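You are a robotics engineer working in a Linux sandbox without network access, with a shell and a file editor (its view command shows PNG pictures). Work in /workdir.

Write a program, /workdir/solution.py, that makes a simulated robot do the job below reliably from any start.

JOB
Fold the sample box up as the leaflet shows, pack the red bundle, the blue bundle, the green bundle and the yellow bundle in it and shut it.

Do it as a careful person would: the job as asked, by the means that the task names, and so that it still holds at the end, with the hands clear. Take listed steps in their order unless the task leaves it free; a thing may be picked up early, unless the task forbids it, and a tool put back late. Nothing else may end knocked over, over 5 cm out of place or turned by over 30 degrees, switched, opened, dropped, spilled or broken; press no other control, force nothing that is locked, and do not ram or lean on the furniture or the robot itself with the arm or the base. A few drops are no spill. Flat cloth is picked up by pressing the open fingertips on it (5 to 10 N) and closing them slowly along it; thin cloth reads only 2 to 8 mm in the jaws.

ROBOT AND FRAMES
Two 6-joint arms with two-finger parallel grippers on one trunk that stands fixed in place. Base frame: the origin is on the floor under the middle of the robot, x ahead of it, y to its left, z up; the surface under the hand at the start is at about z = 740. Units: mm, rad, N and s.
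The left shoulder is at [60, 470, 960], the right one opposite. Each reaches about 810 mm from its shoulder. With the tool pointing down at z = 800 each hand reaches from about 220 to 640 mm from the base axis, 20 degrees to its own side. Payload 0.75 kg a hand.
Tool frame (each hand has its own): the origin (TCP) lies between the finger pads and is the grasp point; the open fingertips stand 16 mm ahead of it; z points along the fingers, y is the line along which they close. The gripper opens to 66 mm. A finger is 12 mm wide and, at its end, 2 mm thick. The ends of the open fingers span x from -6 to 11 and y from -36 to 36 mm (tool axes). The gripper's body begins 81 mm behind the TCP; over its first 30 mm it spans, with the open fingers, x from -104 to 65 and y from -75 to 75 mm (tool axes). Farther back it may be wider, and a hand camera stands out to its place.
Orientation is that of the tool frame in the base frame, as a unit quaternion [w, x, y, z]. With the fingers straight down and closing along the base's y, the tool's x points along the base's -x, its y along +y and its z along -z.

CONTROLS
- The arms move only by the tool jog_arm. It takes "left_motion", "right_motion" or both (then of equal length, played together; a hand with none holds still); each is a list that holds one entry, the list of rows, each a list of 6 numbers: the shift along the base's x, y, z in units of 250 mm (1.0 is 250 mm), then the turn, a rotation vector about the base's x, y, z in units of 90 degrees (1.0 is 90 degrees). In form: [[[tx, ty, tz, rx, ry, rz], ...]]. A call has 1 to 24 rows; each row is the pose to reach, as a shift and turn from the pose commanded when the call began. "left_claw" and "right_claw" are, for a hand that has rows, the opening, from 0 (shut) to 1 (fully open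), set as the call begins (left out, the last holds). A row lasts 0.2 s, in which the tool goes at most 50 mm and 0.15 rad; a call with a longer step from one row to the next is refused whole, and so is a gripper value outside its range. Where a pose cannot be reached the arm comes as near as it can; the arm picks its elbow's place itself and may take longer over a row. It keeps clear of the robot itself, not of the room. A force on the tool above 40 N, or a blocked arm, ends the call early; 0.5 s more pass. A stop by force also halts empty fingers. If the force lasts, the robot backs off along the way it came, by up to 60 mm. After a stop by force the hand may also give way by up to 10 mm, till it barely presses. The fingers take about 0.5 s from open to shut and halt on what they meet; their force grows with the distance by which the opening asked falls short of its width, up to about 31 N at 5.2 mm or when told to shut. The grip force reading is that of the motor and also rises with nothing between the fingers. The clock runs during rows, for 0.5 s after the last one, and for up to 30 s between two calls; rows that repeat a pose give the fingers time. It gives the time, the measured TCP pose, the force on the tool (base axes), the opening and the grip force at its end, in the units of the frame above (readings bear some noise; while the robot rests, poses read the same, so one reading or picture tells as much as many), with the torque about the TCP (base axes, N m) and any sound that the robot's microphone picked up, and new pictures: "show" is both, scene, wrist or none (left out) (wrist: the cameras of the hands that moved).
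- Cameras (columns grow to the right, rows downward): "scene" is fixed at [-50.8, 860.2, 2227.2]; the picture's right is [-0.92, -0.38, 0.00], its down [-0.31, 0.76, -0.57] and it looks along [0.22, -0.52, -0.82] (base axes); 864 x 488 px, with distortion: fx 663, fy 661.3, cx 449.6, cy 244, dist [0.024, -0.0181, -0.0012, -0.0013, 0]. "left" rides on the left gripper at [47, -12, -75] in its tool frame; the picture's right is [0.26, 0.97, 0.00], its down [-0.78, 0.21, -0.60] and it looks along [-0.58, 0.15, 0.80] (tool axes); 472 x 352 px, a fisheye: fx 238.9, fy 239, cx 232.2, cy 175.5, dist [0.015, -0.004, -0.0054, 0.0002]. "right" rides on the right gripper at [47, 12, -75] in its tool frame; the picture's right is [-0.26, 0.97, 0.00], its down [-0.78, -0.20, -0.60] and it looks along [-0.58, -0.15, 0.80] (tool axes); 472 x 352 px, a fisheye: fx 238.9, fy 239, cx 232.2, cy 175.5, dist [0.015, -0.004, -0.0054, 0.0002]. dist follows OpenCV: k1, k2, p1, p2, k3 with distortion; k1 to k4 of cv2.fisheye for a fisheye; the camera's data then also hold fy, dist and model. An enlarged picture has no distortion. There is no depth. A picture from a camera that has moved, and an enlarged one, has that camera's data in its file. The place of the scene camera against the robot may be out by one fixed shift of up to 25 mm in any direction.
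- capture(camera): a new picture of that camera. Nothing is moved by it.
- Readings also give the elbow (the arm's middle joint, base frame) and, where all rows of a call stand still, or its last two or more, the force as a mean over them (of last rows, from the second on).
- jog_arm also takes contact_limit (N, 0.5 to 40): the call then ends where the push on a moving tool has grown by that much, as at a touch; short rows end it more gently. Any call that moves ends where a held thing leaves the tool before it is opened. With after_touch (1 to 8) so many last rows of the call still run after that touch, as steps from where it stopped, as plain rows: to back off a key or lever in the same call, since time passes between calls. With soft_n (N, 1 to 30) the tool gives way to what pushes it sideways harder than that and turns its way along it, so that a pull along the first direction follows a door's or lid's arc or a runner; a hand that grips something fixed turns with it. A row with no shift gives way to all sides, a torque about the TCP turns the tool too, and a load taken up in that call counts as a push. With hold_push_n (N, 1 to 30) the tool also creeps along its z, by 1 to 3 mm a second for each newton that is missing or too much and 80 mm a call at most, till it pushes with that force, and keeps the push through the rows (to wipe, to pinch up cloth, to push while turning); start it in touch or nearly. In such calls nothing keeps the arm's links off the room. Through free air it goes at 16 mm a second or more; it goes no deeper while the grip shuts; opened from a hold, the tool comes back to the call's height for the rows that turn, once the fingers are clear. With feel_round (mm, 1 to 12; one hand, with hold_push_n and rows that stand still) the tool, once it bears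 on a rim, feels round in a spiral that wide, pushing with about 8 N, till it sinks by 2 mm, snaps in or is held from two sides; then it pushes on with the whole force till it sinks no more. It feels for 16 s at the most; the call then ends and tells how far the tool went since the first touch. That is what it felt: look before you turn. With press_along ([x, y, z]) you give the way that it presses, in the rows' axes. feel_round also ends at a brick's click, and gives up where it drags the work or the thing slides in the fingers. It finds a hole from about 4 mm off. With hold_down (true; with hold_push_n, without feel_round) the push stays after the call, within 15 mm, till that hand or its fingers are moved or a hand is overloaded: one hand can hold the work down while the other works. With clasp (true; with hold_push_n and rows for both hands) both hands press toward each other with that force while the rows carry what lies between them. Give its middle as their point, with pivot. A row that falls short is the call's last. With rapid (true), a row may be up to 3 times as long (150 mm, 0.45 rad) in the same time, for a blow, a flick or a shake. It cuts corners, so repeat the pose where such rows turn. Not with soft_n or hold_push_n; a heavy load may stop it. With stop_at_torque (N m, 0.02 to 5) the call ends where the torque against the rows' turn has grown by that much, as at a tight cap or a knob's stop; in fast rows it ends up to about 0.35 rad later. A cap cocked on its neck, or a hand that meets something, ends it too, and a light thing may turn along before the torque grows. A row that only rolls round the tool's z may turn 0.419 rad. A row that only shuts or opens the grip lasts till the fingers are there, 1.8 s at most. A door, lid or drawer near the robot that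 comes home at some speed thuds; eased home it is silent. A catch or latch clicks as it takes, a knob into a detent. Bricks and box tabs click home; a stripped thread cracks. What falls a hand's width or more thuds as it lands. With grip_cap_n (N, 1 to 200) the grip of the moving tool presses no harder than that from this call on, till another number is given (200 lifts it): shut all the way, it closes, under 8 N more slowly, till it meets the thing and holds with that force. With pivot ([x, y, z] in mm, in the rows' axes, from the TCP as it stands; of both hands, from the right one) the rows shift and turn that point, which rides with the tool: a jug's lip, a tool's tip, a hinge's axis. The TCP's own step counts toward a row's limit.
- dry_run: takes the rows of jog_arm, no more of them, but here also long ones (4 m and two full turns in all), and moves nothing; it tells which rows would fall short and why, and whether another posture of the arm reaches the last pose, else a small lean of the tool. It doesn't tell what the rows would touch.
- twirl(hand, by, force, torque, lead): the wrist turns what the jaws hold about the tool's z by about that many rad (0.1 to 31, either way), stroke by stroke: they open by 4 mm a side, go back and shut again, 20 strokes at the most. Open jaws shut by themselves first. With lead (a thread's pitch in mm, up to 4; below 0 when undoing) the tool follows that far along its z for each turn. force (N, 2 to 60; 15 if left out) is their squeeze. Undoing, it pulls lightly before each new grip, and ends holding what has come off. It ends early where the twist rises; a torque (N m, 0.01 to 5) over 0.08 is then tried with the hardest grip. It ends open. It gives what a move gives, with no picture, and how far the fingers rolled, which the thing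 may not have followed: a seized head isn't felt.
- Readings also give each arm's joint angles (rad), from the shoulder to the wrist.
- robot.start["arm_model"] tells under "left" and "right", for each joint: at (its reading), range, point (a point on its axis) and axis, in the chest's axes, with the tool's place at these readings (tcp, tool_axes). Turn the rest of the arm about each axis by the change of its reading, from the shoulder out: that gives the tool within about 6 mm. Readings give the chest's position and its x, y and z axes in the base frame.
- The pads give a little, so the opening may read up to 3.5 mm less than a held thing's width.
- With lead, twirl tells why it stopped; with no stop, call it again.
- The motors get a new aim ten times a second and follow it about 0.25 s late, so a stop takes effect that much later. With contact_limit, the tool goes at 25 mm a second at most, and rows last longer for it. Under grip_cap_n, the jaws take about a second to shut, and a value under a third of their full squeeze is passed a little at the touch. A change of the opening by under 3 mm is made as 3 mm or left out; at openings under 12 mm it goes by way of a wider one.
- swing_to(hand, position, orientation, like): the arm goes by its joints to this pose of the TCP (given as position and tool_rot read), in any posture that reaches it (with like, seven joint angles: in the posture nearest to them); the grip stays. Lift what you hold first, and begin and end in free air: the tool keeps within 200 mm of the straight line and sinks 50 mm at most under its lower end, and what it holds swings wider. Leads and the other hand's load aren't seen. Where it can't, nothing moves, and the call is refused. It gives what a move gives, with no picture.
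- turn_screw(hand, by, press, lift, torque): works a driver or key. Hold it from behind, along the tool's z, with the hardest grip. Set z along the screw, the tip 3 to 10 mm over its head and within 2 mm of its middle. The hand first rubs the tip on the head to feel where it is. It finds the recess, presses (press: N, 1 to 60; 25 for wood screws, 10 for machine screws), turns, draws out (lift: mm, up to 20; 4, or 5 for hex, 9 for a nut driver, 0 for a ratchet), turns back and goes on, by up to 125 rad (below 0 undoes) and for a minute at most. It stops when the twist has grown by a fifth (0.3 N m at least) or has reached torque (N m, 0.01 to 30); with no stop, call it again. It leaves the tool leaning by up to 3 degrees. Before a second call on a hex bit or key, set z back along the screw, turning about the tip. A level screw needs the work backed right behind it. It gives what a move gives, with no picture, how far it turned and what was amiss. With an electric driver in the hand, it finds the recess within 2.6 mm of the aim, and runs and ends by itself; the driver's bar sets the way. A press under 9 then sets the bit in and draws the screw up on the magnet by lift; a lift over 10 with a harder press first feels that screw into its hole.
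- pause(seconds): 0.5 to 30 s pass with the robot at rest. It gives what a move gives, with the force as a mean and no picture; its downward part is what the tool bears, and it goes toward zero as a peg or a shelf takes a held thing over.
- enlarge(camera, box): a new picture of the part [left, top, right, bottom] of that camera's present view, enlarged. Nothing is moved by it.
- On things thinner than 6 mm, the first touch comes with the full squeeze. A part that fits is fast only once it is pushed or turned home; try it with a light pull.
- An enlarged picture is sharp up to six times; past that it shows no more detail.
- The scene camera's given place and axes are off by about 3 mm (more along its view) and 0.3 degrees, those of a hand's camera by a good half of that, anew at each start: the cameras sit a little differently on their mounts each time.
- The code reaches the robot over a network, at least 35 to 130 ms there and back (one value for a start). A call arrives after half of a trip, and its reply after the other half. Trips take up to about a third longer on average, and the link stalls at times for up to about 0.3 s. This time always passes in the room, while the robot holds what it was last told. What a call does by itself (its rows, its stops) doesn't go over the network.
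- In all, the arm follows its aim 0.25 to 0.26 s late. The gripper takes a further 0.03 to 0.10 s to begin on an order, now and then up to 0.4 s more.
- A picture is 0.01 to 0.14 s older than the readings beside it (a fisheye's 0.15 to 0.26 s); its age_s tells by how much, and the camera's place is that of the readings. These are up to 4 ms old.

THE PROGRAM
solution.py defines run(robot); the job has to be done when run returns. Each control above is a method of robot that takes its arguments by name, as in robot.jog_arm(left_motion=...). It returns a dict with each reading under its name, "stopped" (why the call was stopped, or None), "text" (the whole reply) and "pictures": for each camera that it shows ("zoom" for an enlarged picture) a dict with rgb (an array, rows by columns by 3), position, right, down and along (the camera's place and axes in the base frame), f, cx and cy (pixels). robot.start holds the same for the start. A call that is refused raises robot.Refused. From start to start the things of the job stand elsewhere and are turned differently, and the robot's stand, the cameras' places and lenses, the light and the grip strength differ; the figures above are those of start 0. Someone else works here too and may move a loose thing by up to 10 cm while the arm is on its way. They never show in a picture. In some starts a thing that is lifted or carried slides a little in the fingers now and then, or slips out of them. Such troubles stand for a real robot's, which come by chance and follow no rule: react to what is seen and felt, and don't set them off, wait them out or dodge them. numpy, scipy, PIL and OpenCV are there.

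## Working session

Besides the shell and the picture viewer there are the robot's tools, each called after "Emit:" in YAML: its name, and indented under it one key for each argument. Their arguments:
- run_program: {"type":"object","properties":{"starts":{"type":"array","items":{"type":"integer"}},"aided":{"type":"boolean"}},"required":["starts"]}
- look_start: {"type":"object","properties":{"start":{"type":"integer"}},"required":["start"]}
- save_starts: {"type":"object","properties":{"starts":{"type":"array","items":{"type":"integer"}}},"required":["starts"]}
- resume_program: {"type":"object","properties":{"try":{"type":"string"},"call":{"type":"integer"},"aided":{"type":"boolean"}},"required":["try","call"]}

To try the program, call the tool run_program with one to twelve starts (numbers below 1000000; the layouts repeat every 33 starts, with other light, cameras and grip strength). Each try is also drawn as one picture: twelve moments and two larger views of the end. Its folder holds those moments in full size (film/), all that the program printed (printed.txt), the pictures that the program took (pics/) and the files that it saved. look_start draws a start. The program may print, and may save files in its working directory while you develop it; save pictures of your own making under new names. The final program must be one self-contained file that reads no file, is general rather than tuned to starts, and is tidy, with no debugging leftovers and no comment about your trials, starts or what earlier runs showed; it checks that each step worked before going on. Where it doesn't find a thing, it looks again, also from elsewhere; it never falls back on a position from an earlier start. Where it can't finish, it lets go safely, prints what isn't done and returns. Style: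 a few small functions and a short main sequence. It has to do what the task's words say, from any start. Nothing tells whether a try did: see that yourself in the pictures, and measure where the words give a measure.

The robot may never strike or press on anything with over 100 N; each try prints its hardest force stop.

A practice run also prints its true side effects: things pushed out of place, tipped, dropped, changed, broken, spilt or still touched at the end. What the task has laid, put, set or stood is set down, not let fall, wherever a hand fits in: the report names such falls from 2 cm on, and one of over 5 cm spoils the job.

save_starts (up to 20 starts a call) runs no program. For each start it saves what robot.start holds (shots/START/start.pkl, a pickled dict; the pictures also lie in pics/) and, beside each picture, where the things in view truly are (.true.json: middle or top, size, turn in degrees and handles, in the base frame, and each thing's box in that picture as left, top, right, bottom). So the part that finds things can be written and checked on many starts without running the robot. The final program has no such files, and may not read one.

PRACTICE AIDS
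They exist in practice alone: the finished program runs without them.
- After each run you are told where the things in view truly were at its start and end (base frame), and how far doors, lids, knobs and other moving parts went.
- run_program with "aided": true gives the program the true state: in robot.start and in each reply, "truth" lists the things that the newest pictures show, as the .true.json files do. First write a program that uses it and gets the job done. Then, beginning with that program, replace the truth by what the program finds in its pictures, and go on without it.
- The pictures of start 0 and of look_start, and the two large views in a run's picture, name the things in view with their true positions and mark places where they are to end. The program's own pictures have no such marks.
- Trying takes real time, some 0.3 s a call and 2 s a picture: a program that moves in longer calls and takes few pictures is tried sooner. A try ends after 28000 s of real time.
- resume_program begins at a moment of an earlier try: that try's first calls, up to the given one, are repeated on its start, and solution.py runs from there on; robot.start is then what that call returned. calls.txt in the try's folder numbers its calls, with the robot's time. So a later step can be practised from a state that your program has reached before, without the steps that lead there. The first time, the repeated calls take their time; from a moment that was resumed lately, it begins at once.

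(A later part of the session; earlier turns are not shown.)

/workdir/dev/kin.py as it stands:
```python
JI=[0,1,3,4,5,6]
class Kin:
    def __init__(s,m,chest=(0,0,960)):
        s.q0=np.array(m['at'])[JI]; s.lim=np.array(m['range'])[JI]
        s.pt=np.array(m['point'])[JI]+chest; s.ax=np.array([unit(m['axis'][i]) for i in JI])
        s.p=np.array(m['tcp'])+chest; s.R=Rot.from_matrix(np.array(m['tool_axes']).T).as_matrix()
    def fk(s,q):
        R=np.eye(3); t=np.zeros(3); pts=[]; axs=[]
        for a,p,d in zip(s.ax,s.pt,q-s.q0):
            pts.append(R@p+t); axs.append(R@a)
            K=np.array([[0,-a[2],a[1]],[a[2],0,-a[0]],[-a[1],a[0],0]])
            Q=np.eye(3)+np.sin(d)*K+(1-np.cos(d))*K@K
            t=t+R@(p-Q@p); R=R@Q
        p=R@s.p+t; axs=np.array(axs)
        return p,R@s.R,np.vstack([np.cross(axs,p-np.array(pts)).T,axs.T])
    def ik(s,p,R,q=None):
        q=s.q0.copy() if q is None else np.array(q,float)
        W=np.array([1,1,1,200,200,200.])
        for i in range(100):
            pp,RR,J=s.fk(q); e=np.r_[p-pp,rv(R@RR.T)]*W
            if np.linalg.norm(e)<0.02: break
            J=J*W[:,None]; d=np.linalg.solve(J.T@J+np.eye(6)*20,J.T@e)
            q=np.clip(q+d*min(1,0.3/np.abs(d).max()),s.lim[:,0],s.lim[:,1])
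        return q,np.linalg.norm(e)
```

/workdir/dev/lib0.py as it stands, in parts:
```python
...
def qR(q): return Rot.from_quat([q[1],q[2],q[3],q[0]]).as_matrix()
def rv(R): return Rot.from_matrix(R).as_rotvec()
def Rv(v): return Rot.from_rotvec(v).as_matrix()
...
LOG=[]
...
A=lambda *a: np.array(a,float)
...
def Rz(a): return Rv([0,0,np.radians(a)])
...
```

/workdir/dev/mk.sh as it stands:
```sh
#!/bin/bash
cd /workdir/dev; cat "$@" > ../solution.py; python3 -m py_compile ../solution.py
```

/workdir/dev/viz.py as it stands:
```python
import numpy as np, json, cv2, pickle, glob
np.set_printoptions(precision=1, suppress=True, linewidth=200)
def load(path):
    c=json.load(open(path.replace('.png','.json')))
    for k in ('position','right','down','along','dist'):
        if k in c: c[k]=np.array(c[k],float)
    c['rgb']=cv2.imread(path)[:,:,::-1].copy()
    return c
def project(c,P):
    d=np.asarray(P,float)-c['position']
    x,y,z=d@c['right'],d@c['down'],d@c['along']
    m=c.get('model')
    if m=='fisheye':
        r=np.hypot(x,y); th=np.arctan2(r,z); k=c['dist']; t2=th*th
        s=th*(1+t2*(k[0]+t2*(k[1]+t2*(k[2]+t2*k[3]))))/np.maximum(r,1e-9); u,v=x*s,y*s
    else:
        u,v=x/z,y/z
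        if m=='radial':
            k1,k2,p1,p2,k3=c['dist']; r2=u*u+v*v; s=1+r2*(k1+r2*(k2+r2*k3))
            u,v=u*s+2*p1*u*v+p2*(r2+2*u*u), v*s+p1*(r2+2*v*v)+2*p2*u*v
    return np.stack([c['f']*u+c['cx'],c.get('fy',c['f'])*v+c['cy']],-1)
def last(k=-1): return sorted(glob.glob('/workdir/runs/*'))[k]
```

```bash
cd /workdir/dev; cat > model.py <<'E'
import cv2
from scipy import ndimage
UP=np.array([0,0,1.])
def mirrored(half): return half+[(-x,y) for x,y in half[::-1]]
def blank_panels():
    P={'base':(None,(0,0),(0,1),mirrored([(96.5,-91.6),(96.5,91.6)])),
       'FW':('base',(0,-91.6),(0,-1),mirrored([(98,-140.6),(98,-97),(96.5,-91.6)])),
       'WT':('FW',(0,-140.6),(0,-1),mirrored([(94,-147.5),(94,-140.6)])),
       'IW':('WT',(0,-147.5),(0,-1),mirrored([(36,-194.3),(37,-196),(70,-196),(71,-194.3),(91,-194.3),(94,-147.5)])),
       'BW':('base',(0,91.6),(0,1),mirrored([(96.5,91.6),(96.5,140.6)])),
       'LD':('BW',(0,140.6),(0,1),mirrored([(92.6,140.6),(92.6,313.6)])),
       'FL':('LD',(0,313.6),(0,1),mirrored([(87.3,313.6),(75.7,354.3)]))}
    for n,s in(('R',1),('L',-1)):
        side=lambda pts:[(s*x,y) for x,y in pts][::s]
        P[n+'S']=('base',(s*96.5,0),(s,0),side([(96.5,-88.8),(145.8,-88.8),(145.8,88.8),(96.5,88.8)]))
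        P[n+'F']=(n+'S',(s*122,-88.1),(0,-1),side([(99.7,-148.3),(133.8,-148.3),(143.6,-128.5),(143.6,-88.8),(99.7,-88.8)]))
        P[n+'B']=(n+'S',(s*122,88.1),(0,1),side([(99.7,88.8),(143.6,88.8),(143.6,125),(133.8,144.7),(99.7,144.7)]))
        P[n+'W']=('LD',(s*92.1,227),(s,0),side([(92.6,147.4),(101,149),(109,154),(117,163),(124,175),(133,192),(133,291),(92.6,307.3)]))
    return P
PANELS=blank_panels(); NAMES=list(PANELS); HINGES=NAMES[1:]
SLOTS=[[(s*x,y) for x,y in [(35,-87.4),(35,-82.8),(71.5,-82.8),(71.5,-87.4)]][::s] for s in(1,-1)]
def panel_frames(ang):
    F={'base':(np.eye(3),np.array([0,0,1.5]))}
    for n in HINGES:
        parent,pivot,out,_=PANELS[n]; R,t=F[parent]; c=np.array([*pivot,0.])
        Q=Rv(np.cross([*out,0],UP)*np.radians(ang.get(n,0)))
        F[n]=(R@Q,t+R@(c-Q@c))
    return F
def inside(poly,xy):
    a=np.array(poly,float); b=np.roll(a,-1,0); x,y=xy[:,:1],xy[:,1:2]
    cross=((a[:,1]>y)!=(b[:,1]>y))&(x<(b[:,0]-a[:,0])*(y-a[:,1])/(b[:,1]-a[:,1]+1e-12)+a[:,0])
    return cross.sum(1)%2==1
def edge_samples(step=5):
    S=[]
    for k,n in enumerate(NAMES):
        for poly in [PANELS[n][3]]+(SLOTS if n=='base' else []):
            for a,b in zip(poly,poly[1:]+poly[:1]):
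                a,b=np.array(a,float),np.array(b,float); L=np.linalg.norm(b-a)
                if L<4.7: continue
                d=(b-a)/L; m=max(1,int(L/step))
                for u in (np.arange(m)+.5)/m:
                    p=a+(b-a)*u; o=np.array([d[1],-d[0]])
                    joined=any(inside(PANELS[j][3],(p+o*0.8)[None])[0] for j in NAMES if j!=n and(PANELS[j][0]==n or PANELS[n][0]==j))
                    if not joined: S.append((k,*p,*o))
    return np.array(S)
EDGES=edge_samples()
def carried(n): return [n]+[d for c in HINGES if PANELS[c][0]==n for d in carried(c)]
MOVES=np.array([[n in carried(h) for h in HINGES] for n in NAMES])
def lens(c,d):
    x,y,z=d[...,0],d[...,1],d[...,2]; m=c.get('model')
    if m=='fisheye':
        r=np.hypot(x,y); th=np.arctan2(r,z); k=c['dist']; t2=np.minimum(th*th,1.7)
        s=th*(1+t2*(k[0]+t2*(k[1]+t2*(k[2]+t2*k[3]))))/np.maximum(r,1e-9); u,v=x*s,y*s
    else:
        z=np.maximum(z,1e-3); u,v=x/z,y/z
        if m=='radial':
            k1,k2,p1,p2,k3=c['dist']; r2=np.minimum(u*u+v*v,1.5); s=1+r2*(k1+r2*(k2+r2*k3))
            u,v=u*s+2*p1*u*v+p2*(r2+2*u*u), v*s+p1*(r2+2*v*v)+2*p2*u*v
    return np.stack([c['f']*u+c['cx'],c.get('fy',c['f'])*v+c['cy']],-1)
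def cam_pose(c): return np.array(c['position'],float),Rot.from_matrix(np.column_stack([c['right'],c['down'],c['along']])).as_matrix()
def outline(ang,eye):
    """visible silhouette samples: panel, point, outward normal, tangent, whether card lies behind"""
    F=panel_frames(ang); k=EDGES[:,0].astype(int)
    R=np.array([F[n][0] for n in NAMES])[k]; t=np.array([F[n][1] for n in NAMES])[k]
    P=np.einsum('nij,nj->ni',R[:,:,:2],EDGES[:,1:3])+t; O=np.einsum('nij,nj->ni',R[:,:,:2],EDGES[:,3:5]); N=R[:,:,2]
    v=eye-P; face=np.sign((v*N).sum(1)); cut=np.sign((v*O).sum(1))
    P=P-N*(1.5*face*cut)[:,None]; T=np.cross(N,O)
    v=eye-P; W=np.cross(T,v); W/=np.linalg.norm(W,axis=1)[:,None]
    W*=np.sign((W*(O*0.5-N*(0.5*face*cut)[:,None])).sum(1))[:,None]
    hidden=np.zeros(len(P),bool); backed=hidden.copy()
    for j,n in enumerate(NAMES):
        Rj,tj=F[n]; e=(eye-tj)@Rj
        for off in(0.7,2.5):
            Q=(P+W*off-tj)@Rj; s=(e[2]-1.5*np.sign(e[2]))/(e[2]-Q[:,2]+1e-9)
            hit=inside(PANELS[n][3],e[:2]+(Q[:,:2]-e[:2])*s[:,None])&(s>0)&(k!=j)
            hidden|=hit&(s<1.004); backed|=hit
    m=~hidden
    return k[m],P[m],W[m],T[m],backed[m],F
E
cat > fit0.py <<'E'
def channels(c):
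    if 'hue' not in c:
        L=np.log(cv2.GaussianBlur(c['rgb'].astype(np.float32),(0,0),0.7)+8)
        c['hue']=L[...,0]-L[...,1]; c['lum']=L.mean(2); c['sat']=L[...,1]-L[...,2]
    return c
def sample(im,uv): return cv2.remap(im,uv[...,0].astype(np.float32),uv[...,1].astype(np.float32),cv2.INTER_LINEAR,borderMode=cv2.BORDER_REPLICATE)
def fit_flat(c,p,R,dbg=False):
    channels(c); h,w=c['hue'].shape; p0,R0=p.copy(),R.copy()
    for reach in(30,30,20,14,10,7,5,3,3):
        k,P,W,T,backed,F=outline({},p)
        uv=lens(c,(P-p)@R); m=(uv>3).all(1)&(uv<[w-4,h-4]).all(1)&~backed
        P,W,T,uv=P[m],W[m],T[m],uv[m]
        if len(P)<10: return None
        G=np.stack([(lens(c,(P+e*.1-p)@R)-uv)*10 for e in np.eye(3)],-1)
        t=np.einsum('nij,nj->ni',G,T); n=np.c_[t[:,1],-t[:,0]]/np.linalg.norm(t,axis=1)[:,None]
        n*=np.sign((n*np.einsum('nij,nj->ni',G,W)).sum(1))[:,None]
        s=np.arange(-reach-2,reach+2.1,0.5); Q=uv[:,None]+n[:,None]*s[None,:,None]
        H=sample(c['hue'],Q); S=sample(c['sat'],Q)
        g=H[:,:-8]-H[:,8:]; g1=(H[:,3:-5]-H[:,5:-3])
        ok=(H[:,:-8]>0.06)&(H[:,8:]<-0.08)
        sc=np.where(ok,g1,0)*np.exp(-(s[4:-4]/reach)**2); i=sc.argmax(1); r=np.arange(len(i)); good=(sc[r,i]>0.015)&(i>0)&(i<sc.shape[1]-1)
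        i=np.clip(i,1,sc.shape[1]-2); a,b,cc=g1[r,i-1],g1[r,i],g1[r,i+1]
        d=s[4:-4][i]+0.5*np.clip(0.5*(a-cc)/(a-2*b+cc-1e-9),-1,1)
        gn=np.einsum('ni,nij->nj',n,G); J=np.c_[-gn,-np.cross(P-p,gn)][good]; d=d[good]
        if len(d)<10: return None
        prior=np.diag([1/20]*3+[1/0.08]*3)**2; x0=np.r_[p0-p,rv(R0@R.T)]; x=np.zeros(6); sg=max(reach/4,0.5)
        for it in range(5):
            wt=1/(1+((d-J@x)/(sg*(3 if it==0 else 1)))**2)**2/sg**2
            Hs=(J.T*wt)@J+prior; x=np.linalg.solve(Hs,(J.T*wt)@d+prior@x0)
        p=p+x[:3]; R=Rv(x[3:])@R
    e=d-J@x
    return p,R,(np.abs(e)<1).sum(),np.median(np.abs(e)),np.sqrt(np.diag(np.linalg.inv(Hs)))
def draw(c,p,R,ang={},S=2):
    im=cv2.resize(c['rgb'],None,fx=S,fy=S,interpolation=cv2.INTER_CUBIC)
    k,P,W,T,b,F=outline(ang,p)
    for (u,v),bb in zip(lens(c,(P-p)@R),b):
        if abs(u)<5000 and abs(v)<5000: cv2.circle(im,(int((u+.5)*S),int((v+.5)*S)),1,(0,0,255) if bb else (255,0,0),-1)
    return im
E
cat > /tmp/a.py <<'E'
import sys; sys.path.insert(0,'/workdir/dev')
from viz import load,glob
for f in ('lib0','kin','model','fit0'): exec(open(f'/workdir/dev/{f}.py').read())
print=builtins.print
np.set_printoptions(precision=1)
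out={}
for s,o,yaw in ((0,A(393,-12,740),-178.8),(13,A(407,94,740),-174.1)):
  d=f'/workdir/runs/008_start{s}'
  L=[l for l in pickle.load(open(d+'/log.pkl','rb')) if l[0]=='jog_arm' and l[1].get('show')]
  B=Rz(yaw)
  for h in('left','right'):
    fs=sorted(glob.glob(d+f'/pics/*_{h}.png'))[1:]; res=[]; ims=[]
    for f,l in zip(fs,L):
        c=load(f); p,R=cam_pose(c)
        r=fit_flat(c,(p-o)@B,B.T@R)
        if r is None: continue
        pt,Rt=o+B@r[0],B@r[1]; E=Rt@R.T; tp=A(*l[2][h+'_position']); TR=qR(l[2][h+'_tool_rot']); tip=tp+TR[:,2]*16
        dt=pt+E@(tip-p)-tip
        res.append((np.array(l[2][h+'_joint angles'])[JI],tip,TR,dt,rv(E),r[2],r[3],r[4]))
        if len(ims)<4: ims.append(draw(c,r[0],r[1],S=1))
        if s==0 and len(res)<15: print(s,h,tip,'dtip',dt,'rot',np.degrees(rv(E)),r[2],'%.2f'%r[3],r[4][:3])
    out[s,h]=res
    if s==0 and h=='left': cv2.imwrite('/tmp/m0.png',np.vstack([np.hstack(ims[:2]),np.hstack(ims[2:])])[:,:,::-1])
pickle.dump(out,open('/tmp/cal.pkl','wb'))
E
time python3 /tmp/a.py
```

```text
0 left [411.5 210.  799.5] dtip [ 3.6 -3.6 -2.1] rot [ 0.7 -1.4 -1.2] 190 0.16 [0.5 0.2 0.2]
0 left [370.8 207.8 807.1] dtip [ 3.8 -4.9 -3. ] rot [ 0.1 -0.8 -1.8] 207 0.12 [0.4 0.2 0.3]
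0 left [507.9 199.6 840.2] dtip [ 1.2 -5.7 -3.4] rot [ 0.2 -0.8 -1.7] 215 0.18 [0.4 0.3 0.7]
0 left [305.2 187.3 828.3] dtip [ 1.7 -4.9 -6.1] rot [-0.4 -0.3 -1.7] 159 0.20 [0.5 0.3 0.5]
0 left [332.5 200.7 859.5] dtip [ 3.6 -5.5 -2.6] rot [ 0.3 -1.3 -1.5] 240 0.15 [0.5 0.2 0.5]
0 left [350.9 139.4 855.1] dtip [ 2.6 -5.1 -4.6] rot [-0.2 -1.2 -1.4] 189 0.18 [0.7 0.2 0.4]
0 left [488.9 178.2 845.6] dtip [ 0.  -5.3 -6.3] rot [-0.4 -0.5 -1.5] 186 0.20 [0.5 0.3 0.6]
0 left [481.2 149.5 862.7] dtip [-1.9 -4.7 -6.9] rot [-0.  -3.2 -1.9] 114 0.18 [4.1 0.9 3. ]
0 left [317.8 187.  821.9] dtip [ 3.9 -4.5 -3.9] rot [ 0.  -1.2 -1.4] 192 0.17 [0.4 0.2 0.6]
0 left [517.3 168.2 805.2] dtip [ 1.7 -5.3 -5.7] rot [-0.2 -0.6 -1.8] 124 0.15 [0.5 0.3 0.7]
0 left [425.4 206.2 856.9] dtip [ 3.5 -4.7 -4.1] rot [ 0.  -0.8 -1.7] 210 0.16 [0.7 0.2 0.3]
0 left [506.2 198.9 870.6] dtip [ 1.  -6.2 -3. ] rot [-0.  -1.3 -1.4] 232 0.18 [0.4 0.2 0.6]
0 left [407.2 200.7 808.4] dtip [ 4.1 -3.5 -3.4] rot [ 0.2 -1.1 -1.5] 173 0.13 [0.6 0.2 0.3]
0 left [340.2 168.4 803.2] dtip [ 2.2 -4.6 -2.6] rot [ 0.2 -1.3 -1.3] 188 0.14 [0.4 0.1 0.3]
0 right [ 473.4 -176.1  841.2] dtip [-4.1  4.4  0.3] rot [ 0.9 -0.1  6.7] 158 0.16 [0.9 0.4 0.6]
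0 right [ 344.  -164.9  861.7] dtip [-2.4  3.9 -0.4] rot [-0.  -0.9  7.2] 149 0.19 [1.2 0.4 0.5]
0 right [ 405.9 -147.3  851.7] dtip [-1.9  3.  -0.6] rot [ 0.4 -2.9  6.9] 131 0.24 [1.1 0.3 0.3]
0 right [ 427.2 -163.3  874.7] dtip [-3.2  3.1 -0.6] rot [-0.  -2.   7.1] 132 0.22 [1.2 0.4 0.4]
0 right [ 336.3 -142.4  876.2] dtip [-1.1  3.9 -0.1] rot [ 1.5 -3.2  6.5] 139 0.17 [1.1 0.6 0.6]
0 right [ 349.9 -186.2  873.4] dtip [-3.1  5.2 -0.2] rot [-1.7 -4.   6.5] 166 0.15 [1.1 0.8 0.9]
0 right [ 473.1 -212.4  855.1] dtip [-3.6  4.6  0.3] rot [ 0.7 -1.1  6.8] 155 0.15 [0.7 0.5 0.5]
0 right [ 450.5 -160.6  814.9] dtip [-3.  6.  0.] rot [-1.3  0.2  6.9] 127 0.16 [1.3 0.4 0.9]
0 right [ 483.8 -192.4  859.2] dtip [-4.2  4.5  0.8] rot [-0.2 -1.5  6.9] 133 0.12 [0.9 0.7 0.5]
0 right [ 451.8 -152.1  823.9] dtip [-2.5  4.3  0. ] rot [ 0.4 -1.7  7. ] 147 0.17 [0.9 0.4 0.5]
0 right [ 325.1 -161.   806.4] dtip [-2.4  6.8  0.4] rot [-0.7 -0.8  7.5] 150 0.15 [0.5 0.2 0.5]
0 right [ 448.1 -181.2  786.4] dtip [-3.   5.4  1.2] rot [-1.6 -2.   7. ] 100 0.14 [1.5 0.7 1.3]
0 right [ 509.6 -166.8  812.2] dtip [-4.9  3.2  0. ] rot [-2.  -3.5  6.6] 99 0.14 [1.1 0.4 2.3]
0 right [ 433.8 -201.1  829.4] dtip [-3.2  3.6  0.1] rot [-0.5 -1.1  7.3] 131 0.17 [0.9 0.4 0.3]
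real	0m8.365s
user	0m8.139s
sys	0m0.296s
```

View /tmp/m0.png

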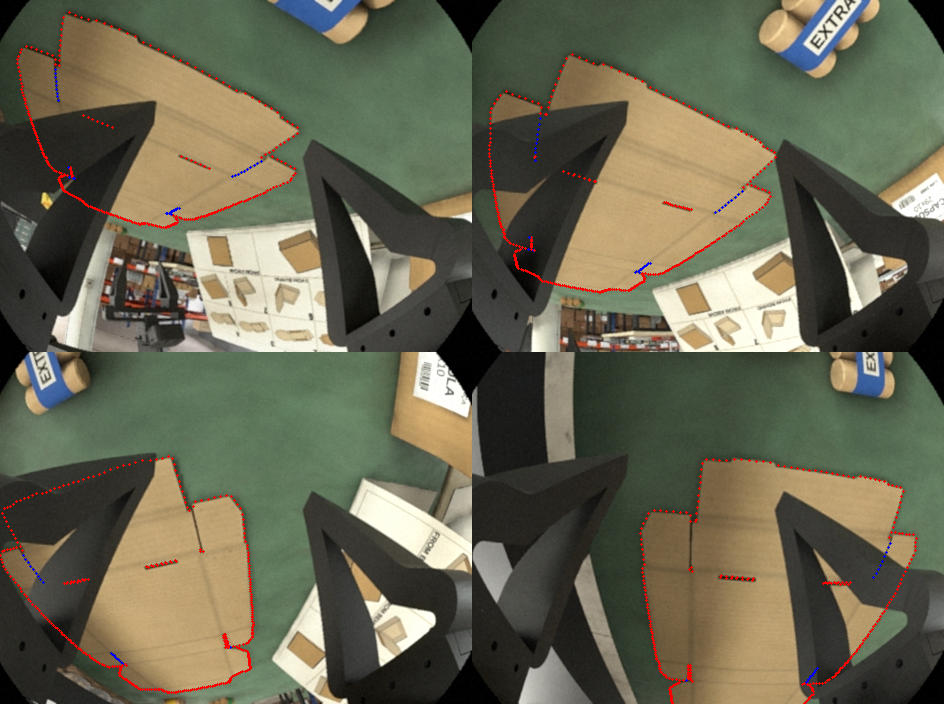

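```bash
cd /workdir/dev; cat > /tmp/b.py <<'E'
for f in ('lib0','kin'): exec(open(f'/workdir/dev/{f}.py').read())
print=builtins.print
np.set_printoptions(precision=1)
out=pickle.load(open('/tmp/cal.pkl','rb'))
for (s,h),res in out.items():
    st=pickle.load(open(f'/workdir/shots/{s}/start.pkl','rb')); K=Kin(st['arm_model'][h])
    res=[r for r in res if r[7][:3].max()<1.2 and r[6]<0.3]
    def model(r,kind):
        q,tip,TR=r[:3]; p,R,J=K.fk(q); J=J.copy(); J[:3]+=np.cross(J[3:].T,tip-p).T
        Z=np.zeros((3,3)); cols=[]
        if 'w' in kind: cols+=[np.r_[np.eye(3),Z]]
        if 'W' in kind: cols+=[np.r_[Z,np.eye(3)]/100]
        if 't' in kind: cols+=[np.r_[TR,Z]]
        if 'T' in kind: cols+=[np.r_[Z,TR]/100]
        if 'j' in kind: cols+=[J/100]
        return np.hstack(cols)
    W=A(1,1,1,100,100,100)
    for kind in('wW','wT','wtT','wj','wtj','wtTj'):
        M=np.vstack([model(r,kind)*W[:,None] for r in res]); y=np.concatenate([np.r_[r[3],r[4]]*W for r in res])
        x=np.linalg.solve(M.T@M+np.eye(M.shape[1])*0.05,M.T@y); e=(y-M@x).reshape(-1,6)/W
        print(s,h,len(res),kind,'rms',e[:,:3].std(0),np.degrees(e[:,3:].std(0)),x if kind in('wtj','wtT') else '')
E
python3 /tmp/b.py
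```

```text
0 left 32 wW rms [1.6 0.8 1.2] [0.3 0.3 0.2] 
0 left 32 wT rms [1.6 0.8 1.2] [0.3 0.1 0.1] 
0 left 32 wtT rms [0.8 0.7 0.6] [0.3 0.1 0.1] [ 0.5 -1.3 -2.3 -3.9  1.6  2.1 -1.1 -0.2  3. ]
0 left 32 wj rms [1.3 0.9 1. ] [0.2 0.1 0.1] 
0 left 32 wtj rms [0.8 0.5 0.4] [0.1 0.1 0.1] [ 0.3  0.9  0.3 -3.8  0.9  4.1  0.4  0.1  0.2 -0.4 -1.3 -2.4]
0 left 32 wtTj rms [0.7 0.4 0.4] [0.1 0.1 0.1] 
0 right 23 wW rms [1.3 1.3 0.5] [1.1 1.2 0.3] 
0 right 23 wT rms [1.3 1.3 0.5] [0.3 0.3 0.3] 
0 right 23 wtT rms [1.3 1.  0.6] [0.3 0.3 0.3] [ -1.4   4.1  -2.   -0.5   1.2  -2.    1.3   0.1 -12.8]
0 right 23 wj rms [1.2 0.8 0.5] [0.1 0.2 0.1] 
0 right 23 wtj rms [1.2 0.4 0.4] [0.1 0.2 0.1] [ -4.8   3.4  -2.6  -0.4   1.7  -1.7   0.1   0.4  -1.2  -1.5   0.  -11.8]
0 right 23 wtTj rms [1.1 0.4 0.4] [0.1 0.2 0.1] 
13 left 29 wW rms [1.7 1.7 1.3] [0.5 0.3 0.3] 
13 left 29 wT rms [1.7 1.7 1.3] [0.5 0.5 0.3] 
13 left 29 wtT rms [1.6 1.3 1. ] [0.5 0.5 0.3] [-1.4 -4.1 -2.5 -2.9 -0.1 -3.4 -1.2 -2.7 -2.4]
13 left 29 wj rms [0.8 0.6 0.6] [0.1 0.2 0.1] 
13 left 29 wtj rms [0.7 0.5 0.6] [0.1 0.2 0.1] [-6.1  0.7  0.4 -0.7 -0.9  0.1 -0.1  0.5 -0.9  1.6 -2.5  1.4]
13 left 29 wtTj rms [0.7 0.5 0.6] [0.1 0.2 0.1] 
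13 right 33 wW rms [1.  0.6 0.5] [0.4 0.5 0.2] 
13 right 33 wT rms [1.  0.6 0.5] [0.2 0.4 0.2] 
13 right 33 wtT rms [1.  0.6 0.6] [0.2 0.4 0.2] [ 1.5 -0.5 -1.5 -0.3  0.   0.2  0.6  1.5  2.8]
13 right 33 wj rms [0.9 0.4 0.6] [0.2 0.1 0.1] 
13 right 33 wtj rms [0.8 0.4 0.4] [0.2 0.1 0.1] [ 3.3  1.3 -1.4 -1.3  0.3 -0.5  0.3 -0.1  0.4 -1.4  0.7  3.8]
13 right 33 wtTj rms [0.7 0.4 0.4] [0.2 0.2 0.1] 
```

```bash
cd /workdir/dev; cat > /tmp/a.py <<'E'
exec(open('/workdir/dev/lib0.py').read()); exec(open('/workdir/dev/kin.py').read()); print=builtins.print
np.set_printoptions(precision=2)
for s in (0,13):
  st=pickle.load(open(f'/workdir/shots/{s}/start.pkl','rb'))
  L=pickle.load(open(f'/workdir/runs/008_start{s}/log.pkl','rb'))
  for h in ('left','right'):
    K=Kin(st['arm_model'][h]); D=[];T=[];G=[]
    for n,k,r,cmd in L:
        if n!='jog_arm': continue
        q=np.array(r[h+'_joint angles'])[JI]
        qc,e=K.ik(*cmd[h],q); p,R,J=K.fk(q)
        T.append(J.T@np.r_[np.array(r[h+'_contact_force'])/1000,r[h+'_wrist_torque']]); D.append(q-qc)
        G.append(np.array([np.cross(J[3:,i],-R[:,2]*120)[2]+J[2,i] for i in range(6)])/1000)
    D=np.array(D);T=np.array(T);G=np.array(G)
    print(s,h)
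    for j in range(6):
        M=np.c_[T[:,j],G[:,j]*(0<j<5),np.ones(len(D))*(j in(0,5))]
        c=np.linalg.lstsq(M,D[:,j]*1000,rcond=1e-6)[0]
        print('  j',j,'tau sd %.2f'%T[:,j].std(),'mrad/Nm, mrad/m, const',c,'rms %.1f'%np.std(D[:,j]*1000-M@c))
E
python3 /tmp/a.py
```

```text
0 left
  j 0 tau sd 0.65 mrad/Nm, mrad/m, const [2.26 0.   1.49] rms 3.5
  j 1 tau sd 1.00 mrad/Nm, mrad/m, const [ -0.28 -34.76   0.  ] rms 11.5
  j 2 tau sd 3.11 mrad/Nm, mrad/m, const [  2.75 -35.44   0.  ] rms 4.1
  j 3 tau sd 0.23 mrad/Nm, mrad/m, const [  -0.23 -199.09    0.  ] rms 3.7
  j 4 tau sd 2.06 mrad/Nm, mrad/m, const [ -1.07 -97.81   0.  ] rms 3.8
  j 5 tau sd 0.11 mrad/Nm, mrad/m, const [30.75  0.    1.77] rms 4.6
0 right
  j 0 tau sd 0.66 mrad/Nm, mrad/m, const [ 2.61  0.   -0.34] rms 3.9
  j 1 tau sd 1.04 mrad/Nm, mrad/m, const [  2.48 -36.26   0.  ] rms 11.5
  j 2 tau sd 2.78 mrad/Nm, mrad/m, const [  2.75 -27.2    0.  ] rms 3.7
  j 3 tau sd 0.18 mrad/Nm, mrad/m, const [ -12.74 -209.56    0.  ] rms 4.9
  j 4 tau sd 1.89 mrad/Nm, mrad/m, const [ -1.04 -83.3    0.  ] rms 3.7
  j 5 tau sd 0.12 mrad/Nm, mrad/m, const [43.53  0.    0.24] rms 7.1
13 left
  j 0 tau sd 0.67 mrad/Nm, mrad/m, const [4.8  0.   1.63] rms 4.8
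  j 1 tau sd 0.82 mrad/Nm, mrad/m, const [  1.43 -34.76   0.  ] rms 11.5
  j 2 tau sd 2.92 mrad/Nm, mrad/m, const [  2.59 -32.62   0.  ] rms 5.0
  j 3 tau sd 0.20 mrad/Nm, mrad/m, const [  -6.94 -245.15    0.  ] rms 4.8
  j 4 tau sd 1.99 mrad/Nm, mrad/m, const [  -0.53 -138.88    0.  ] rms 4.2
  j 5 tau sd 0.09 mrad/Nm, mrad/m, const [46.69  0.    1.63] rms 6.6
13 right
  j 0 tau sd 0.72 mrad/Nm, mrad/m, const [ 2.45  0.   -0.4 ] rms 3.9
  j 1 tau sd 1.02 mrad/Nm, mrad/m, const [ -0.08 -39.26   0.  ] rms 12.5
  j 2 tau sd 3.09 mrad/Nm, mrad/m, const [  3.05 -29.17   0.  ] rms 4.9
  j 3 tau sd 0.17 mrad/Nm, mrad/m, const [  -5.14 -188.13    0.  ] rms 3.6
  j 4 tau sd 2.03 mrad/Nm, mrad/m, const [  -1.18 -103.15    0.  ] rms 3.8
  j 5 tau sd 0.09 mrad/Nm, mrad/m, const [39.36  0.    1.12] rms 4.1
```

```bash
cd /workdir/dev; cat > /tmp/a.py <<'E'
exec(open('/workdir/dev/lib0.py').read()); exec(open('/workdir/dev/kin.py').read()); print=builtins.print
np.set_printoptions(precision=2)
for mode in ('pos','full','3',0.1,0.2,0.3):
 X=[];Y=[]
 for s in (0,13):
  st=pickle.load(open(f'/workdir/shots/{s}/start.pkl','rb'))
  L=pickle.load(open(f'/workdir/runs/008_start{s}/log.pkl','rb'))
  for h in ('left','right'):
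    K=Kin(st['arm_model'][h])
    for n,k,r,cmd in L:
        if n!='jog_arm': continue
        q=np.array(r[h+'_joint angles'])[JI]
        qc,e=K.ik(*cmd[h],q); p,R,J=K.fk(q); 
        G=np.array([np.cross(J[3:,i],-R[:,2]*120)[2]+J[2,i] for i in range(6)])/1000
        J[:3]/=1000
        if mode=='pos': Pm=np.linalg.pinv(J[:3].T)
        elif mode=='full': Pm=np.linalg.inv(J.T)[:3]
        elif mode=='3': Pm=np.c_[np.linalg.inv(J[:3,:3].T),np.zeros((3,3))]
        else: Pm=(np.linalg.solve(J@J.T+np.diag([0,0,0,1,1,1])*mode**2,J))[:3]
        X.append(np.c_[Pm*(q-qc),(Pm*G)[:,1:5]]); Y.append(r[h+'_mean force'])
 X=np.vstack(X);Y=np.concatenate(Y); c=np.linalg.lstsq(X,Y,rcond=None)[0]
 print(mode,c,np.std(Y),np.std(Y-X@c))
E
python3 /tmp/a.py
```

```text
pos [     72.43     117.63     448.17     264.44     348.97 -140531.6        3.97      13.07      62.81      55.83] 6.20924023794874 2.558643473578147
full [ 47.72 161.12  76.31  24.64 -59.55  -5.64   5.36   2.17  -7.69 -11.32] 6.20924023794874 2.2355011523085837
3 [ 60.15 101.45 163.7   -0.     0.     0.     3.16   4.69   0.     0.  ] 6.20924023794874 3.0888287839480117
0.1 [ 48.38 162.66  79.98  26.68 -52.85  -4.7    5.41   2.25  -8.88 -11.65] 6.20924023794874 2.2083612829056944
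0.2 [ 49.95 166.14  90.41  29.64 -32.94  -1.55   5.55   2.48 -11.26 -12.01] 6.20924023794874 2.1645007989897675
0.3 [ 51.02 169.53 106.28  30.68   0.48   3.35   5.72   2.91  -9.65 -10.63] 6.20924023794874 2.1565437763285162
```

```bash
cd /workdir/dev; cat > base.py <<'E'
import numpy as np, cv2
from scipy.spatial.transform import Rotation
TABLE=740.
UP=np.array([0,0,1.])
def A(*a): return np.array(a,float)
def unit(v): return np.asarray(v,float)/np.linalg.norm(v)
def rv(R): return Rotation.from_matrix(R).as_rotvec()
def Rv(v): return Rotation.from_rotvec(v).as_matrix()
def Rx(a): return Rv([np.radians(a),0,0])
def Ry(a): return Rv([0,np.radians(a),0])
def Rz(a): return Rv([0,0,np.radians(a)])
def sind(a): return np.sin(np.radians(a))
def cosd(a): return np.cos(np.radians(a))
DOWN=np.diag([-1.,1,-1])
E
cat > arm.py <<'E'
JOINTS=[0,1,3,4,5,6]
TIP=16.
STIFF=A(55,170,150,50,50,15)
FRICTION=A(4,11.5,9,3,2.7,5)/1000
SAG=A(0,36,31,70,70,0)/1e6
class Arm:
    def __init__(self,name,start):
        m=start['arm_model'][name]; chest=A(0,0,start['chest position'][2])
        self.name=name; self.q0=A(*m['at'])[JOINTS]; self.limits=A(*m['range'])[JOINTS]
        self.points=A(*m['point'])[JOINTS]+chest; self.axes=[unit(m['axis'][j]) for j in JOINTS]
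        self.R0=Rotation.from_matrix(A(*m['tool_axes']).T).as_matrix(); self.p0=A(*m['tcp'])+chest+self.R0[:,2]*TIP
        self.cal=np.zeros(12); self.slip=np.zeros(6); self.force=np.zeros(3); self.trim=np.zeros(6)
        self.q=self.goal=self.sent=self.q0.copy()
    def chain(self,q):
        R,t,points,axes=np.eye(3),np.zeros(3),[],[]
        for a,p,d in zip(self.axes,self.points,q-self.q0):
            points.append(R@p+t); axes.append(R@a)
            K=A([0,-a[2],a[1]],[a[2],0,-a[0]],[-a[1],a[0],0]); Q=np.eye(3)+np.sin(d)*K+(1-np.cos(d))*K@K
            t=t+R@(p-Q@p); R=R@Q
        p=R@self.p0+t; axes=np.array(axes)
        return p,R@self.R0,np.vstack([np.cross(axes,p-np.array(points)).T,axes.T])
    def pose(self,q=None):
        p,R,_=self.chain((self.q if q is None else q)+self.cal[:6])
        return p+self.cal[6:9],R
    def solve(self,p,R,q):
        W=A(1,1,1,100,100,100); q=q+self.cal[:6]
        for _ in range(60):
            pp,RR,J=self.chain(q); e=np.r_[p-self.cal[6:9]-pp,rv(R@RR.T)]*W
            if np.linalg.norm(e)<0.05: break
            J=J*W[:,None]; d=np.linalg.solve(J.T@J+np.eye(6)*10,J.T@e)
            q=np.clip(q+d*min(1,0.3/np.abs(d).max()),self.limits[:,0]+self.cal[:6]+A(.1,.1,.25,.1,.1,.05),self.limits[:,1]+self.cal[:6]-.05)
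        return q-self.cal[:6],np.linalg.norm(e)
    def command(self,q,force):
        self.slip=np.clip(self.slip+(q-self.goal)/0.002,-1,1); self.goal=q; self.force=force
        p,R,J=self.chain(q); lever=J[2]+np.cross(J[3:].T,-130*R[:,2])[:,2]
        return q+SAG*lever+FRICTION*self.slip+J[:3].T@force/1000/STIFF+self.trim
    def tcp(self,q):
        p,R,_=self.chain(q); return p-R[:,2]*TIP,R
    def camera(self,pic,q):
        p,R,_=self.chain(q); pt,Rt=self.pose(q); E=Rt@R.T; c,C=cam_pose(pic)
        return pt+E@(c-p)+Rt@self.cal[9:],E@C
class Rig:
    def __init__(self,robot):
        self.robot=robot; self.arms=[Arm(n,robot.start) for n in('left','right')]; self.read(robot.start); self.heard=[]
    def read(self,reply):
        self.reply=reply
        for a in self.arms: a.q=A(*reply[a.name+'_joint angles'])[JOINTS]
    def call(self,name,**args):
        reply=getattr(self.robot,name)(**args)
        if 'left_joint angles' in reply: self.read(reply)
        return reply
    def swing(self,arm,p,R):
        q=arm.solve(p,R,arm.q)[0]; arm.goal=arm.q; arm.sent=arm.command(q,np.zeros(3)); p,R=arm.tcp(arm.sent)
        x,y,z,w=Rotation.from_matrix(R).as_quat()
        self.call('swing_to',hand=arm.name,position=p.tolist(),orientation=[w,x,y,z],like=np.insert(arm.sent,2,0).tolist())
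    def move(self,paths,step=30.,hold=0,claw=None,**options):
        paths={a:(p if isinstance(p,list) else [p]) for a,p in paths.items()}
        joints={a:[] for a in paths}
        for i in range(max(map(len,paths.values()))):
            legs={a:(*a.pose(a.goal),a.force,*(*path[min(i,len(path)-1)],np.zeros(3))[:3]) for a,path in paths.items()}
            n=int(max(max(np.linalg.norm(p1-p0)/step,np.linalg.norm(rv(R1@R0.T))/0.1) for p0,R0,_,p1,R1,_ in legs.values()))+1
            for a,(p0,R0,f0,p1,R1,f1) in legs.items():
                for u in np.arange(1,n+1)/n:
                    q,miss=a.solve(p0+(p1-p0)*u,Rv(rv(R1@R0.T)*u)@R0,a.goal)
                    if miss>2 and u==1: print('   MISS',a.name,round(miss,1),p1)
                    joints[a].append(a.command(q,f0+(f1-f0)*u))
        return self.play({a:q+q[-1:]*hold for a,q in joints.items()},claw or {},**options)
    def play(self,joints,claw,**options):
        for first in range(0,len(next(iter(joints.values()))),24):
            args=dict(options)
            for a,qs in joints.items():
                p0,R0=a.tcp(a.sent); qs=qs[first:first+24]; a.sent=qs[-1]
                args[a.name+'_motion']=[[[*((p-p0)/250).tolist(),*(rv(R@R0.T)/(np.pi/2)).tolist()] for p,R in map(a.tcp,qs)]]
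                if a in claw: args[a.name+'_claw']=float(np.clip(claw[a]/66,0,1))
            reply=self.call('jog_arm',**args)
            if reply['stopped']:
                print('   STOP',reply['stopped'])
                for a in joints: a.goal=a.q; a.force=np.zeros(3); a.slip*=0; a.sent=a.command(a.q,a.force)
                return False
        return True
    def snap(self,arm):
        pic=self.call('capture',camera=arm.name)['pictures'][arm.name]
        return pic,arm.q.copy()
E
python3 - <<'E'
s=open('/workdir/dev/model.py').read()
s=s.replace("import cv2\nfrom scipy import ndimage\nUP=np.array([0,0,1.])\n","").replace("Rot.from_matrix","Rotation.from_matrix")
open('/workdir/dev/model.py','w').write(s)
s=open('/workdir/dev/fit0.py').read()
s=s.replace("np.sqrt(np.diag(np.linalg.inv(Hs)))","np.linalg.inv(Hs)")
open('/workdir/dev/fit0.py','w').write(s)
E
cat > dbg.py <<'E'
import builtins, pickle, base64, time
np.set_printoptions(precision=1, suppress=True, linewidth=200)
def print(*a,**k):
    with open('out.txt','a') as f: builtins.print(*a,file=f)
SHORT={'right side':'RS','left side':'LS','right front ear':'RF','left front ear':'LF','right back ear':'RB','left back ear':'LB','front wall':'FW','wall top':'WT','inner wall':'IW','back wall':'BW','lid':'LD','right lid wing':'RW','left lid wing':'LW','lid flap':'FL'}
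def truth(r):
    T={}
    for t in r.get('truth',[]):
        if t['name']=='sample box': T['box']=(t['centre'],t['yaw'],t['tilt'])
        n=t['name'][11:]
        if n in SHORT: T[SHORT[n]]=t['now']
    return T
def tt(r): return ' '.join(f'{k}={v:.0f}' if k!='box' else '%.0f,%.0f,%.0f y%.0f t%.0f'%(*v[0],v[1],v[2]) for k,v in sorted(truth(r).items()) if k=='box' or abs(v)>0.6)
def true_frame(r):
    c,y,_=truth(r)['box']; ax=[t['axis'] for t in r['truth'] if t['name'] in('sample box front wall',)]
    return A(c[0],c[1],740),Rz(y)
NCALL=[0]; LOG=[]; VERB=[1]; FRAME=[None]
_call=Rig.call
def _c(self,name,**k):
    r=_call(self,name,**k); NCALL[0]+=1
    LOG.append((name,{a:b for a,b in r.items() if a not in('pictures','text')},{a.name:(a.sent.copy(),a.goal.copy(),a.force.copy()) for a in self.arms}))
    snd=[l for l in r.get('text','').split('\n') if 'sound' in l or 'heard' in l or 'click' in l or 'thud' in l]
    if snd: print('   SOUND',snd)
    if VERB[0] and name=='jog_arm':
        s=''
        for a in self.arms:
            if a.name+'_motion' in k:
                p=a.pose()[0]; e=p-a.pose(a.goal)[0]; F=A(*r[a.name+'_contact_force'])
                if FRAME[0] is not None: o,B=FRAME[0]; p=(p-o)@B; e=e@B; F=F@B
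                s+='%s %.1f,%.1f,%.1f e %.1f,%.1f,%.1f F %.0f,%.0f,%.0f w%.0f  '%(a.name[0],*p,*e,*F,r[a.name+'_gripper_width'])
        print(NCALL[0],s,'|',tt(r))
    return r
Rig.call=_c
def state(g): return {a.name:{k:getattr(a,k) for k in vars(a)} for a in g.arms}
def checkpoint(g,tag,**extra):
    pickle.dump(dict(arms=state(g),n=NCALL[0],extra=extra),open(f'ck_{tag}.pkl','wb')); print('CHECKPOINT',tag,'call',NCALL[0])
def restore(robot):
    d=pickle.loads(base64.b64decode(CK)); g=Rig.__new__(Rig); g.robot=robot; g.arms=[]; g.heard=[]
    for n in('left','right'):
        a=Arm.__new__(Arm); vars(a).update(d['arms'][n]); g.arms.append(a)
    if 'left_joint angles' in robot.start: g.read(robot.start)
    else: g.reply=robot.start
    NCALL[0]=d['n']
    return g,d['extra']
def save(): pickle.dump(LOG,open('log.pkl','wb'))
E
cat > cal0.py <<'E'
def solve_cal(g,views,box):
    sig=A(*[.012,.012,.015,.025,.025,.06],3,3,3,1.5,1.5,1.5)
    def res(x):
        out=[]; o,B=A(x[24],x[25],TABLE),Rv(UP*x[26])
        for i,a in enumerate(g.arms): a.cal=x[12*i:12*i+12]; out.append(a.cal/sig)
        for a,pic,q,p,R,W in views:
            c,C=a.camera(pic,q); out.append(W@np.r_[(c-o)@B-p,rv(B.T@C@R.T)])
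        return np.concatenate(out)
    x=np.r_[g.arms[0].cal,g.arms[1].cal,box]
    for it in range(2):
        r=res(x); J=np.array([(res(x+e*1e-4)-r)/1e-4 for e in np.eye(27)]).T
        x=x-np.linalg.lstsq(J,r,rcond=None)[0]
    r=res(x); return x[24:],np.sqrt((r[24:].reshape(-1,6)**2).mean(1))
def calibrate(g,box):
    views=[]
    L,R=g.arms
    for i,(x,y,z,yaw,tx,ty) in enumerate([(400,130,920,90,0,0),(330,130,840,60,10,-15),(480,130,830,100,20,10),(420,150,820,80,-15,0),(330,140,830,20,0,10),(460,170,850,130,10,-10),(380,120,800,90,25,0)]):
        g.move({a:(A(x,s*y-40,z),Rx(-s*tx)@Ry(ty)@Rz(-s*yaw)@DOWN) for a,s in((L,1),(R,-1))},hold=1)
        for a in g.arms:
            pic,q=g.snap(a); o,B=A(*box[:2],TABLE),Rv(UP*box[2]); c,C=a.camera(pic,q)
            r=fit_flat(pic,(c-o)@B,B.T@C)
            if r is None or r[2]<60: print('bad view'); continue
            W=np.linalg.cholesky(np.linalg.inv(r[4]+np.diag(A(.4,.4,.4,.002,.002,.002)**2))).T
            views.append((a,pic,q,r[0],r[1],W))
        box,rms=solve_cal(g,views,box)
    print('cal',box[:2],np.degrees(box[2]),rms,[np.r_[a.cal[:6]*1000,a.cal[6:]] for a in g.arms])
    return box
E
cat > e5.py <<'E'
def run(robot):
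    g=Rig(robot); L,R=g.arms
    o,B=true_frame(robot.start)
    g.swing(L,A(350,200,1000),DOWN); g.swing(R,A(350,-200,1000),DOWN)
    box=calibrate(g,A(o[0],o[1],rv(B)[2]))
    g.move({L:(A(400,150,900),Rz(-90)@DOWN),R:(A(400,-200,900),Rz(90)@DOWN)},claw={L:0,R:0})
    checkpoint(g,'cal',box=box)
    Rr=Rx(-15)@Rz(-90)@DOWN
    g.move({L:[(A(510,230,900),Rr),(A(510,230,760),Rr)]})
    for z in (746,743,741,740,739,738,736): g.move({L:(A(510,230,z),Rr)},step=5)
    p=A(510,230,740)
    for f in [(0,0,-10),(0,0,-20),(8,0,-20),(-8,0,-20),(0,8,-20),(0,-8,-20),(8,-8,-20),(-8,8,-20),(8,8,-20),(-8,-8,-20),(0,0,-28),(0,0,-10),(0,0,0)]:
        print(f); g.move({L:(p,Rr,A(*f))},hold=2)
    g.move({L:(A(510,230,800),Rr)})
    save()
E
./mk.sh base.py model.py fit0.py arm.py dbg.py cal0.py e5.py
```

```text
(no output)
```

Emit:
run_program:
  starts: [0]
  aided: true

```text
start 0: the program crashed; ended at 42 s after 36 calls; force stops 0; side effects: none; picture: runs/009_start0/film.png
truly, at the start (base frame, mm): sample box middle [393.0, -12.0, 741.0], turned -179.0 degrees; bundle middle [324.0, 312.0, 752.0], turned -68.0 degrees; sample box inside top [393.0, -14.0, 743.0], turned -179.0 degrees; bundle middle [404.0, 286.0, 752.0], turned 99.0 degrees; bundle middle [435.0, -564.0, 752.0], turned 33.0 degrees; bundle middle [312.0, -465.0, 752.0], turned -85.0 degrees; sample box right side middle [271.0, -15.0, 741.0], turned to 0.0 degrees (shut 90.0, open 0.0); sample box right front ear middle [269.0, 102.0, 741.0], turned to -0.0 degrees (shut 90.0, open 0.0); sample box right back ear middle [274.0, -131.0, 741.0], turned to 0.0 degrees (shut 90.0, open 0.0); sample box right lid wing middle [287.0, -246.0, 741.0], turned to 0.0 degrees (shut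 90.0, open 0.0); sample box back wall middle [395.0, -129.0, 741.0], turned to -0.0 degrees (shut 90.0, open 0.0); sample box front wall middle [390.0, 104.0, 741.0], turned to -0.0 degrees (shut 90.0, open 0.0); sample box lid middle [398.0, -240.0, 741.0], turned to 0.0 degrees (shut 90.0, open 0.0); sample box wall top middle [389.0, 132.0, 741.0], turned to -0.0 degrees (shut 90.0, open 0.0); sample box inner wall middle [388.0, 159.0, 741.0], turned to 0.0 degrees (shut 90.0, open 0.0); sample box lid flap middle [401.0, -346.0, 741.0], turned to 0.0 degrees (shut 90.0, open 0.0)
truly, at the end (base frame, mm): sample box middle [393.0, -12.0, 741.0], turned -179.0 degrees; bundle middle [324.0, 312.0, 752.0], turned -68.0 degrees; sample box inside top [393.0, -14.0, 743.0], turned -179.0 degrees; bundle middle [404.0, 286.0, 752.0], turned 99.0 degrees; bundle middle [435.0, -564.0, 752.0], turned 33.0 degrees; bundle middle [312.0, -465.0, 752.0], turned -85.0 degrees; sample box left front ear middle [511.0, 108.0, 741.0], turned to -0.0 degrees (shut 90.0, open 0.0); sample box inner wall middle [388.0, 159.0, 741.0], turned to 0.0 degrees (shut 90.0, open 0.0); sample box wall top middle [389.0, 132.0, 741.0], turned to -0.0 degrees (shut 90.0, open 0.0); sample box front wall middle [390.0, 104.0, 741.0], turned to -0.0 degrees (shut 90.0, open 0.0); sample box lid middle [398.0, -240.0, 741.0], turned to 0.0 degrees (shut 90.0, open 0.0); sample box back wall middle [395.0, -129.0, 741.0], turned to -0.0 degrees (shut 90.0, open 0.0); sample box left lid wing middle [509.0, -240.0, 741.0], turned to 0.0 degrees (shut 90.0, open 0.0); sample box right lid wing middle [287.0, -246.0, 741.0], turned to 0.0 degrees (shut 90.0, open 0.0); sample box left back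 ear middle [516.0, -125.0, 741.0], turned to 0.0 degrees (shut 90.0, open 0.0); sample box right back ear middle [274.0, -131.0, 741.0], turned to 0.0 degrees (shut 90.0, open 0.0)
truly, parts that move: sample box right side turns from 90 (shut) to 0 (open) degrees: 0 at the start, 0 to 0 on the way, 0 at the end; sample box right front ear turns from 90 (shut) to 0 (open) degrees: -0 at the start, -0 to -0 on the way, -0 at the end; sample box right back ear turns from 90 (shut) to 0 (open) degrees: 0 at the start, 0 to 0 on the way, 0 at the end; sample box right lid wing turns from 90 (shut) to 0 (open) degrees: 0 at the start, 0 to 0 on the way, 0 at the end; sample box back wall turns from 90 (shut) to 0 (open) degrees: -0 at the start, -0 to -0 on the way, -0 at the end; sample box front wall turns from 90 (shut) to 0 (open) degrees: -0 at the start, -0 to -0 on the way, -0 at the end; sample box lid turns from 90 (shut) to 0 (open) degrees: 0 at the start, 0 to 0 on the way, 0 at the end; sample box wall top turns from 90 (shut) to 0 (open) degrees: -0 at the start, -0 to -0 on the way, -0 at the end
Traceback (most recent call last):
  File "solution.py", line 295, in run
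    print(f); g.move({L:(p,Rr,A(*f))},hold=2)
              ~~~~~~^^^^^^^^^^^^^^^^^^^^^^^^^
  File "solution.py", line 194, in move
    return self.play({a:q+q[-1:]*hold for a,q in joints.items()},claw or {},**options)
           ~~~~~~~~~^^^^^^^^^^^^^^^^^^^^^^^^^^^^^^^^^^^^^^^^^^^^^^^^^^^^^^^^^^^^^^^^^^
  File "solution.py", line 202, in play
    reply=self.call('jog_arm',**args)
  File "solution.py", line 230, in _c
    r=_call(self,name,**k); NCALL[0]+=1
  File "solution.py", line 176, in call
    reply=getattr(self.robot,name)(**args)
Refused: row 1 steps farther than a row can; nothing moved
```

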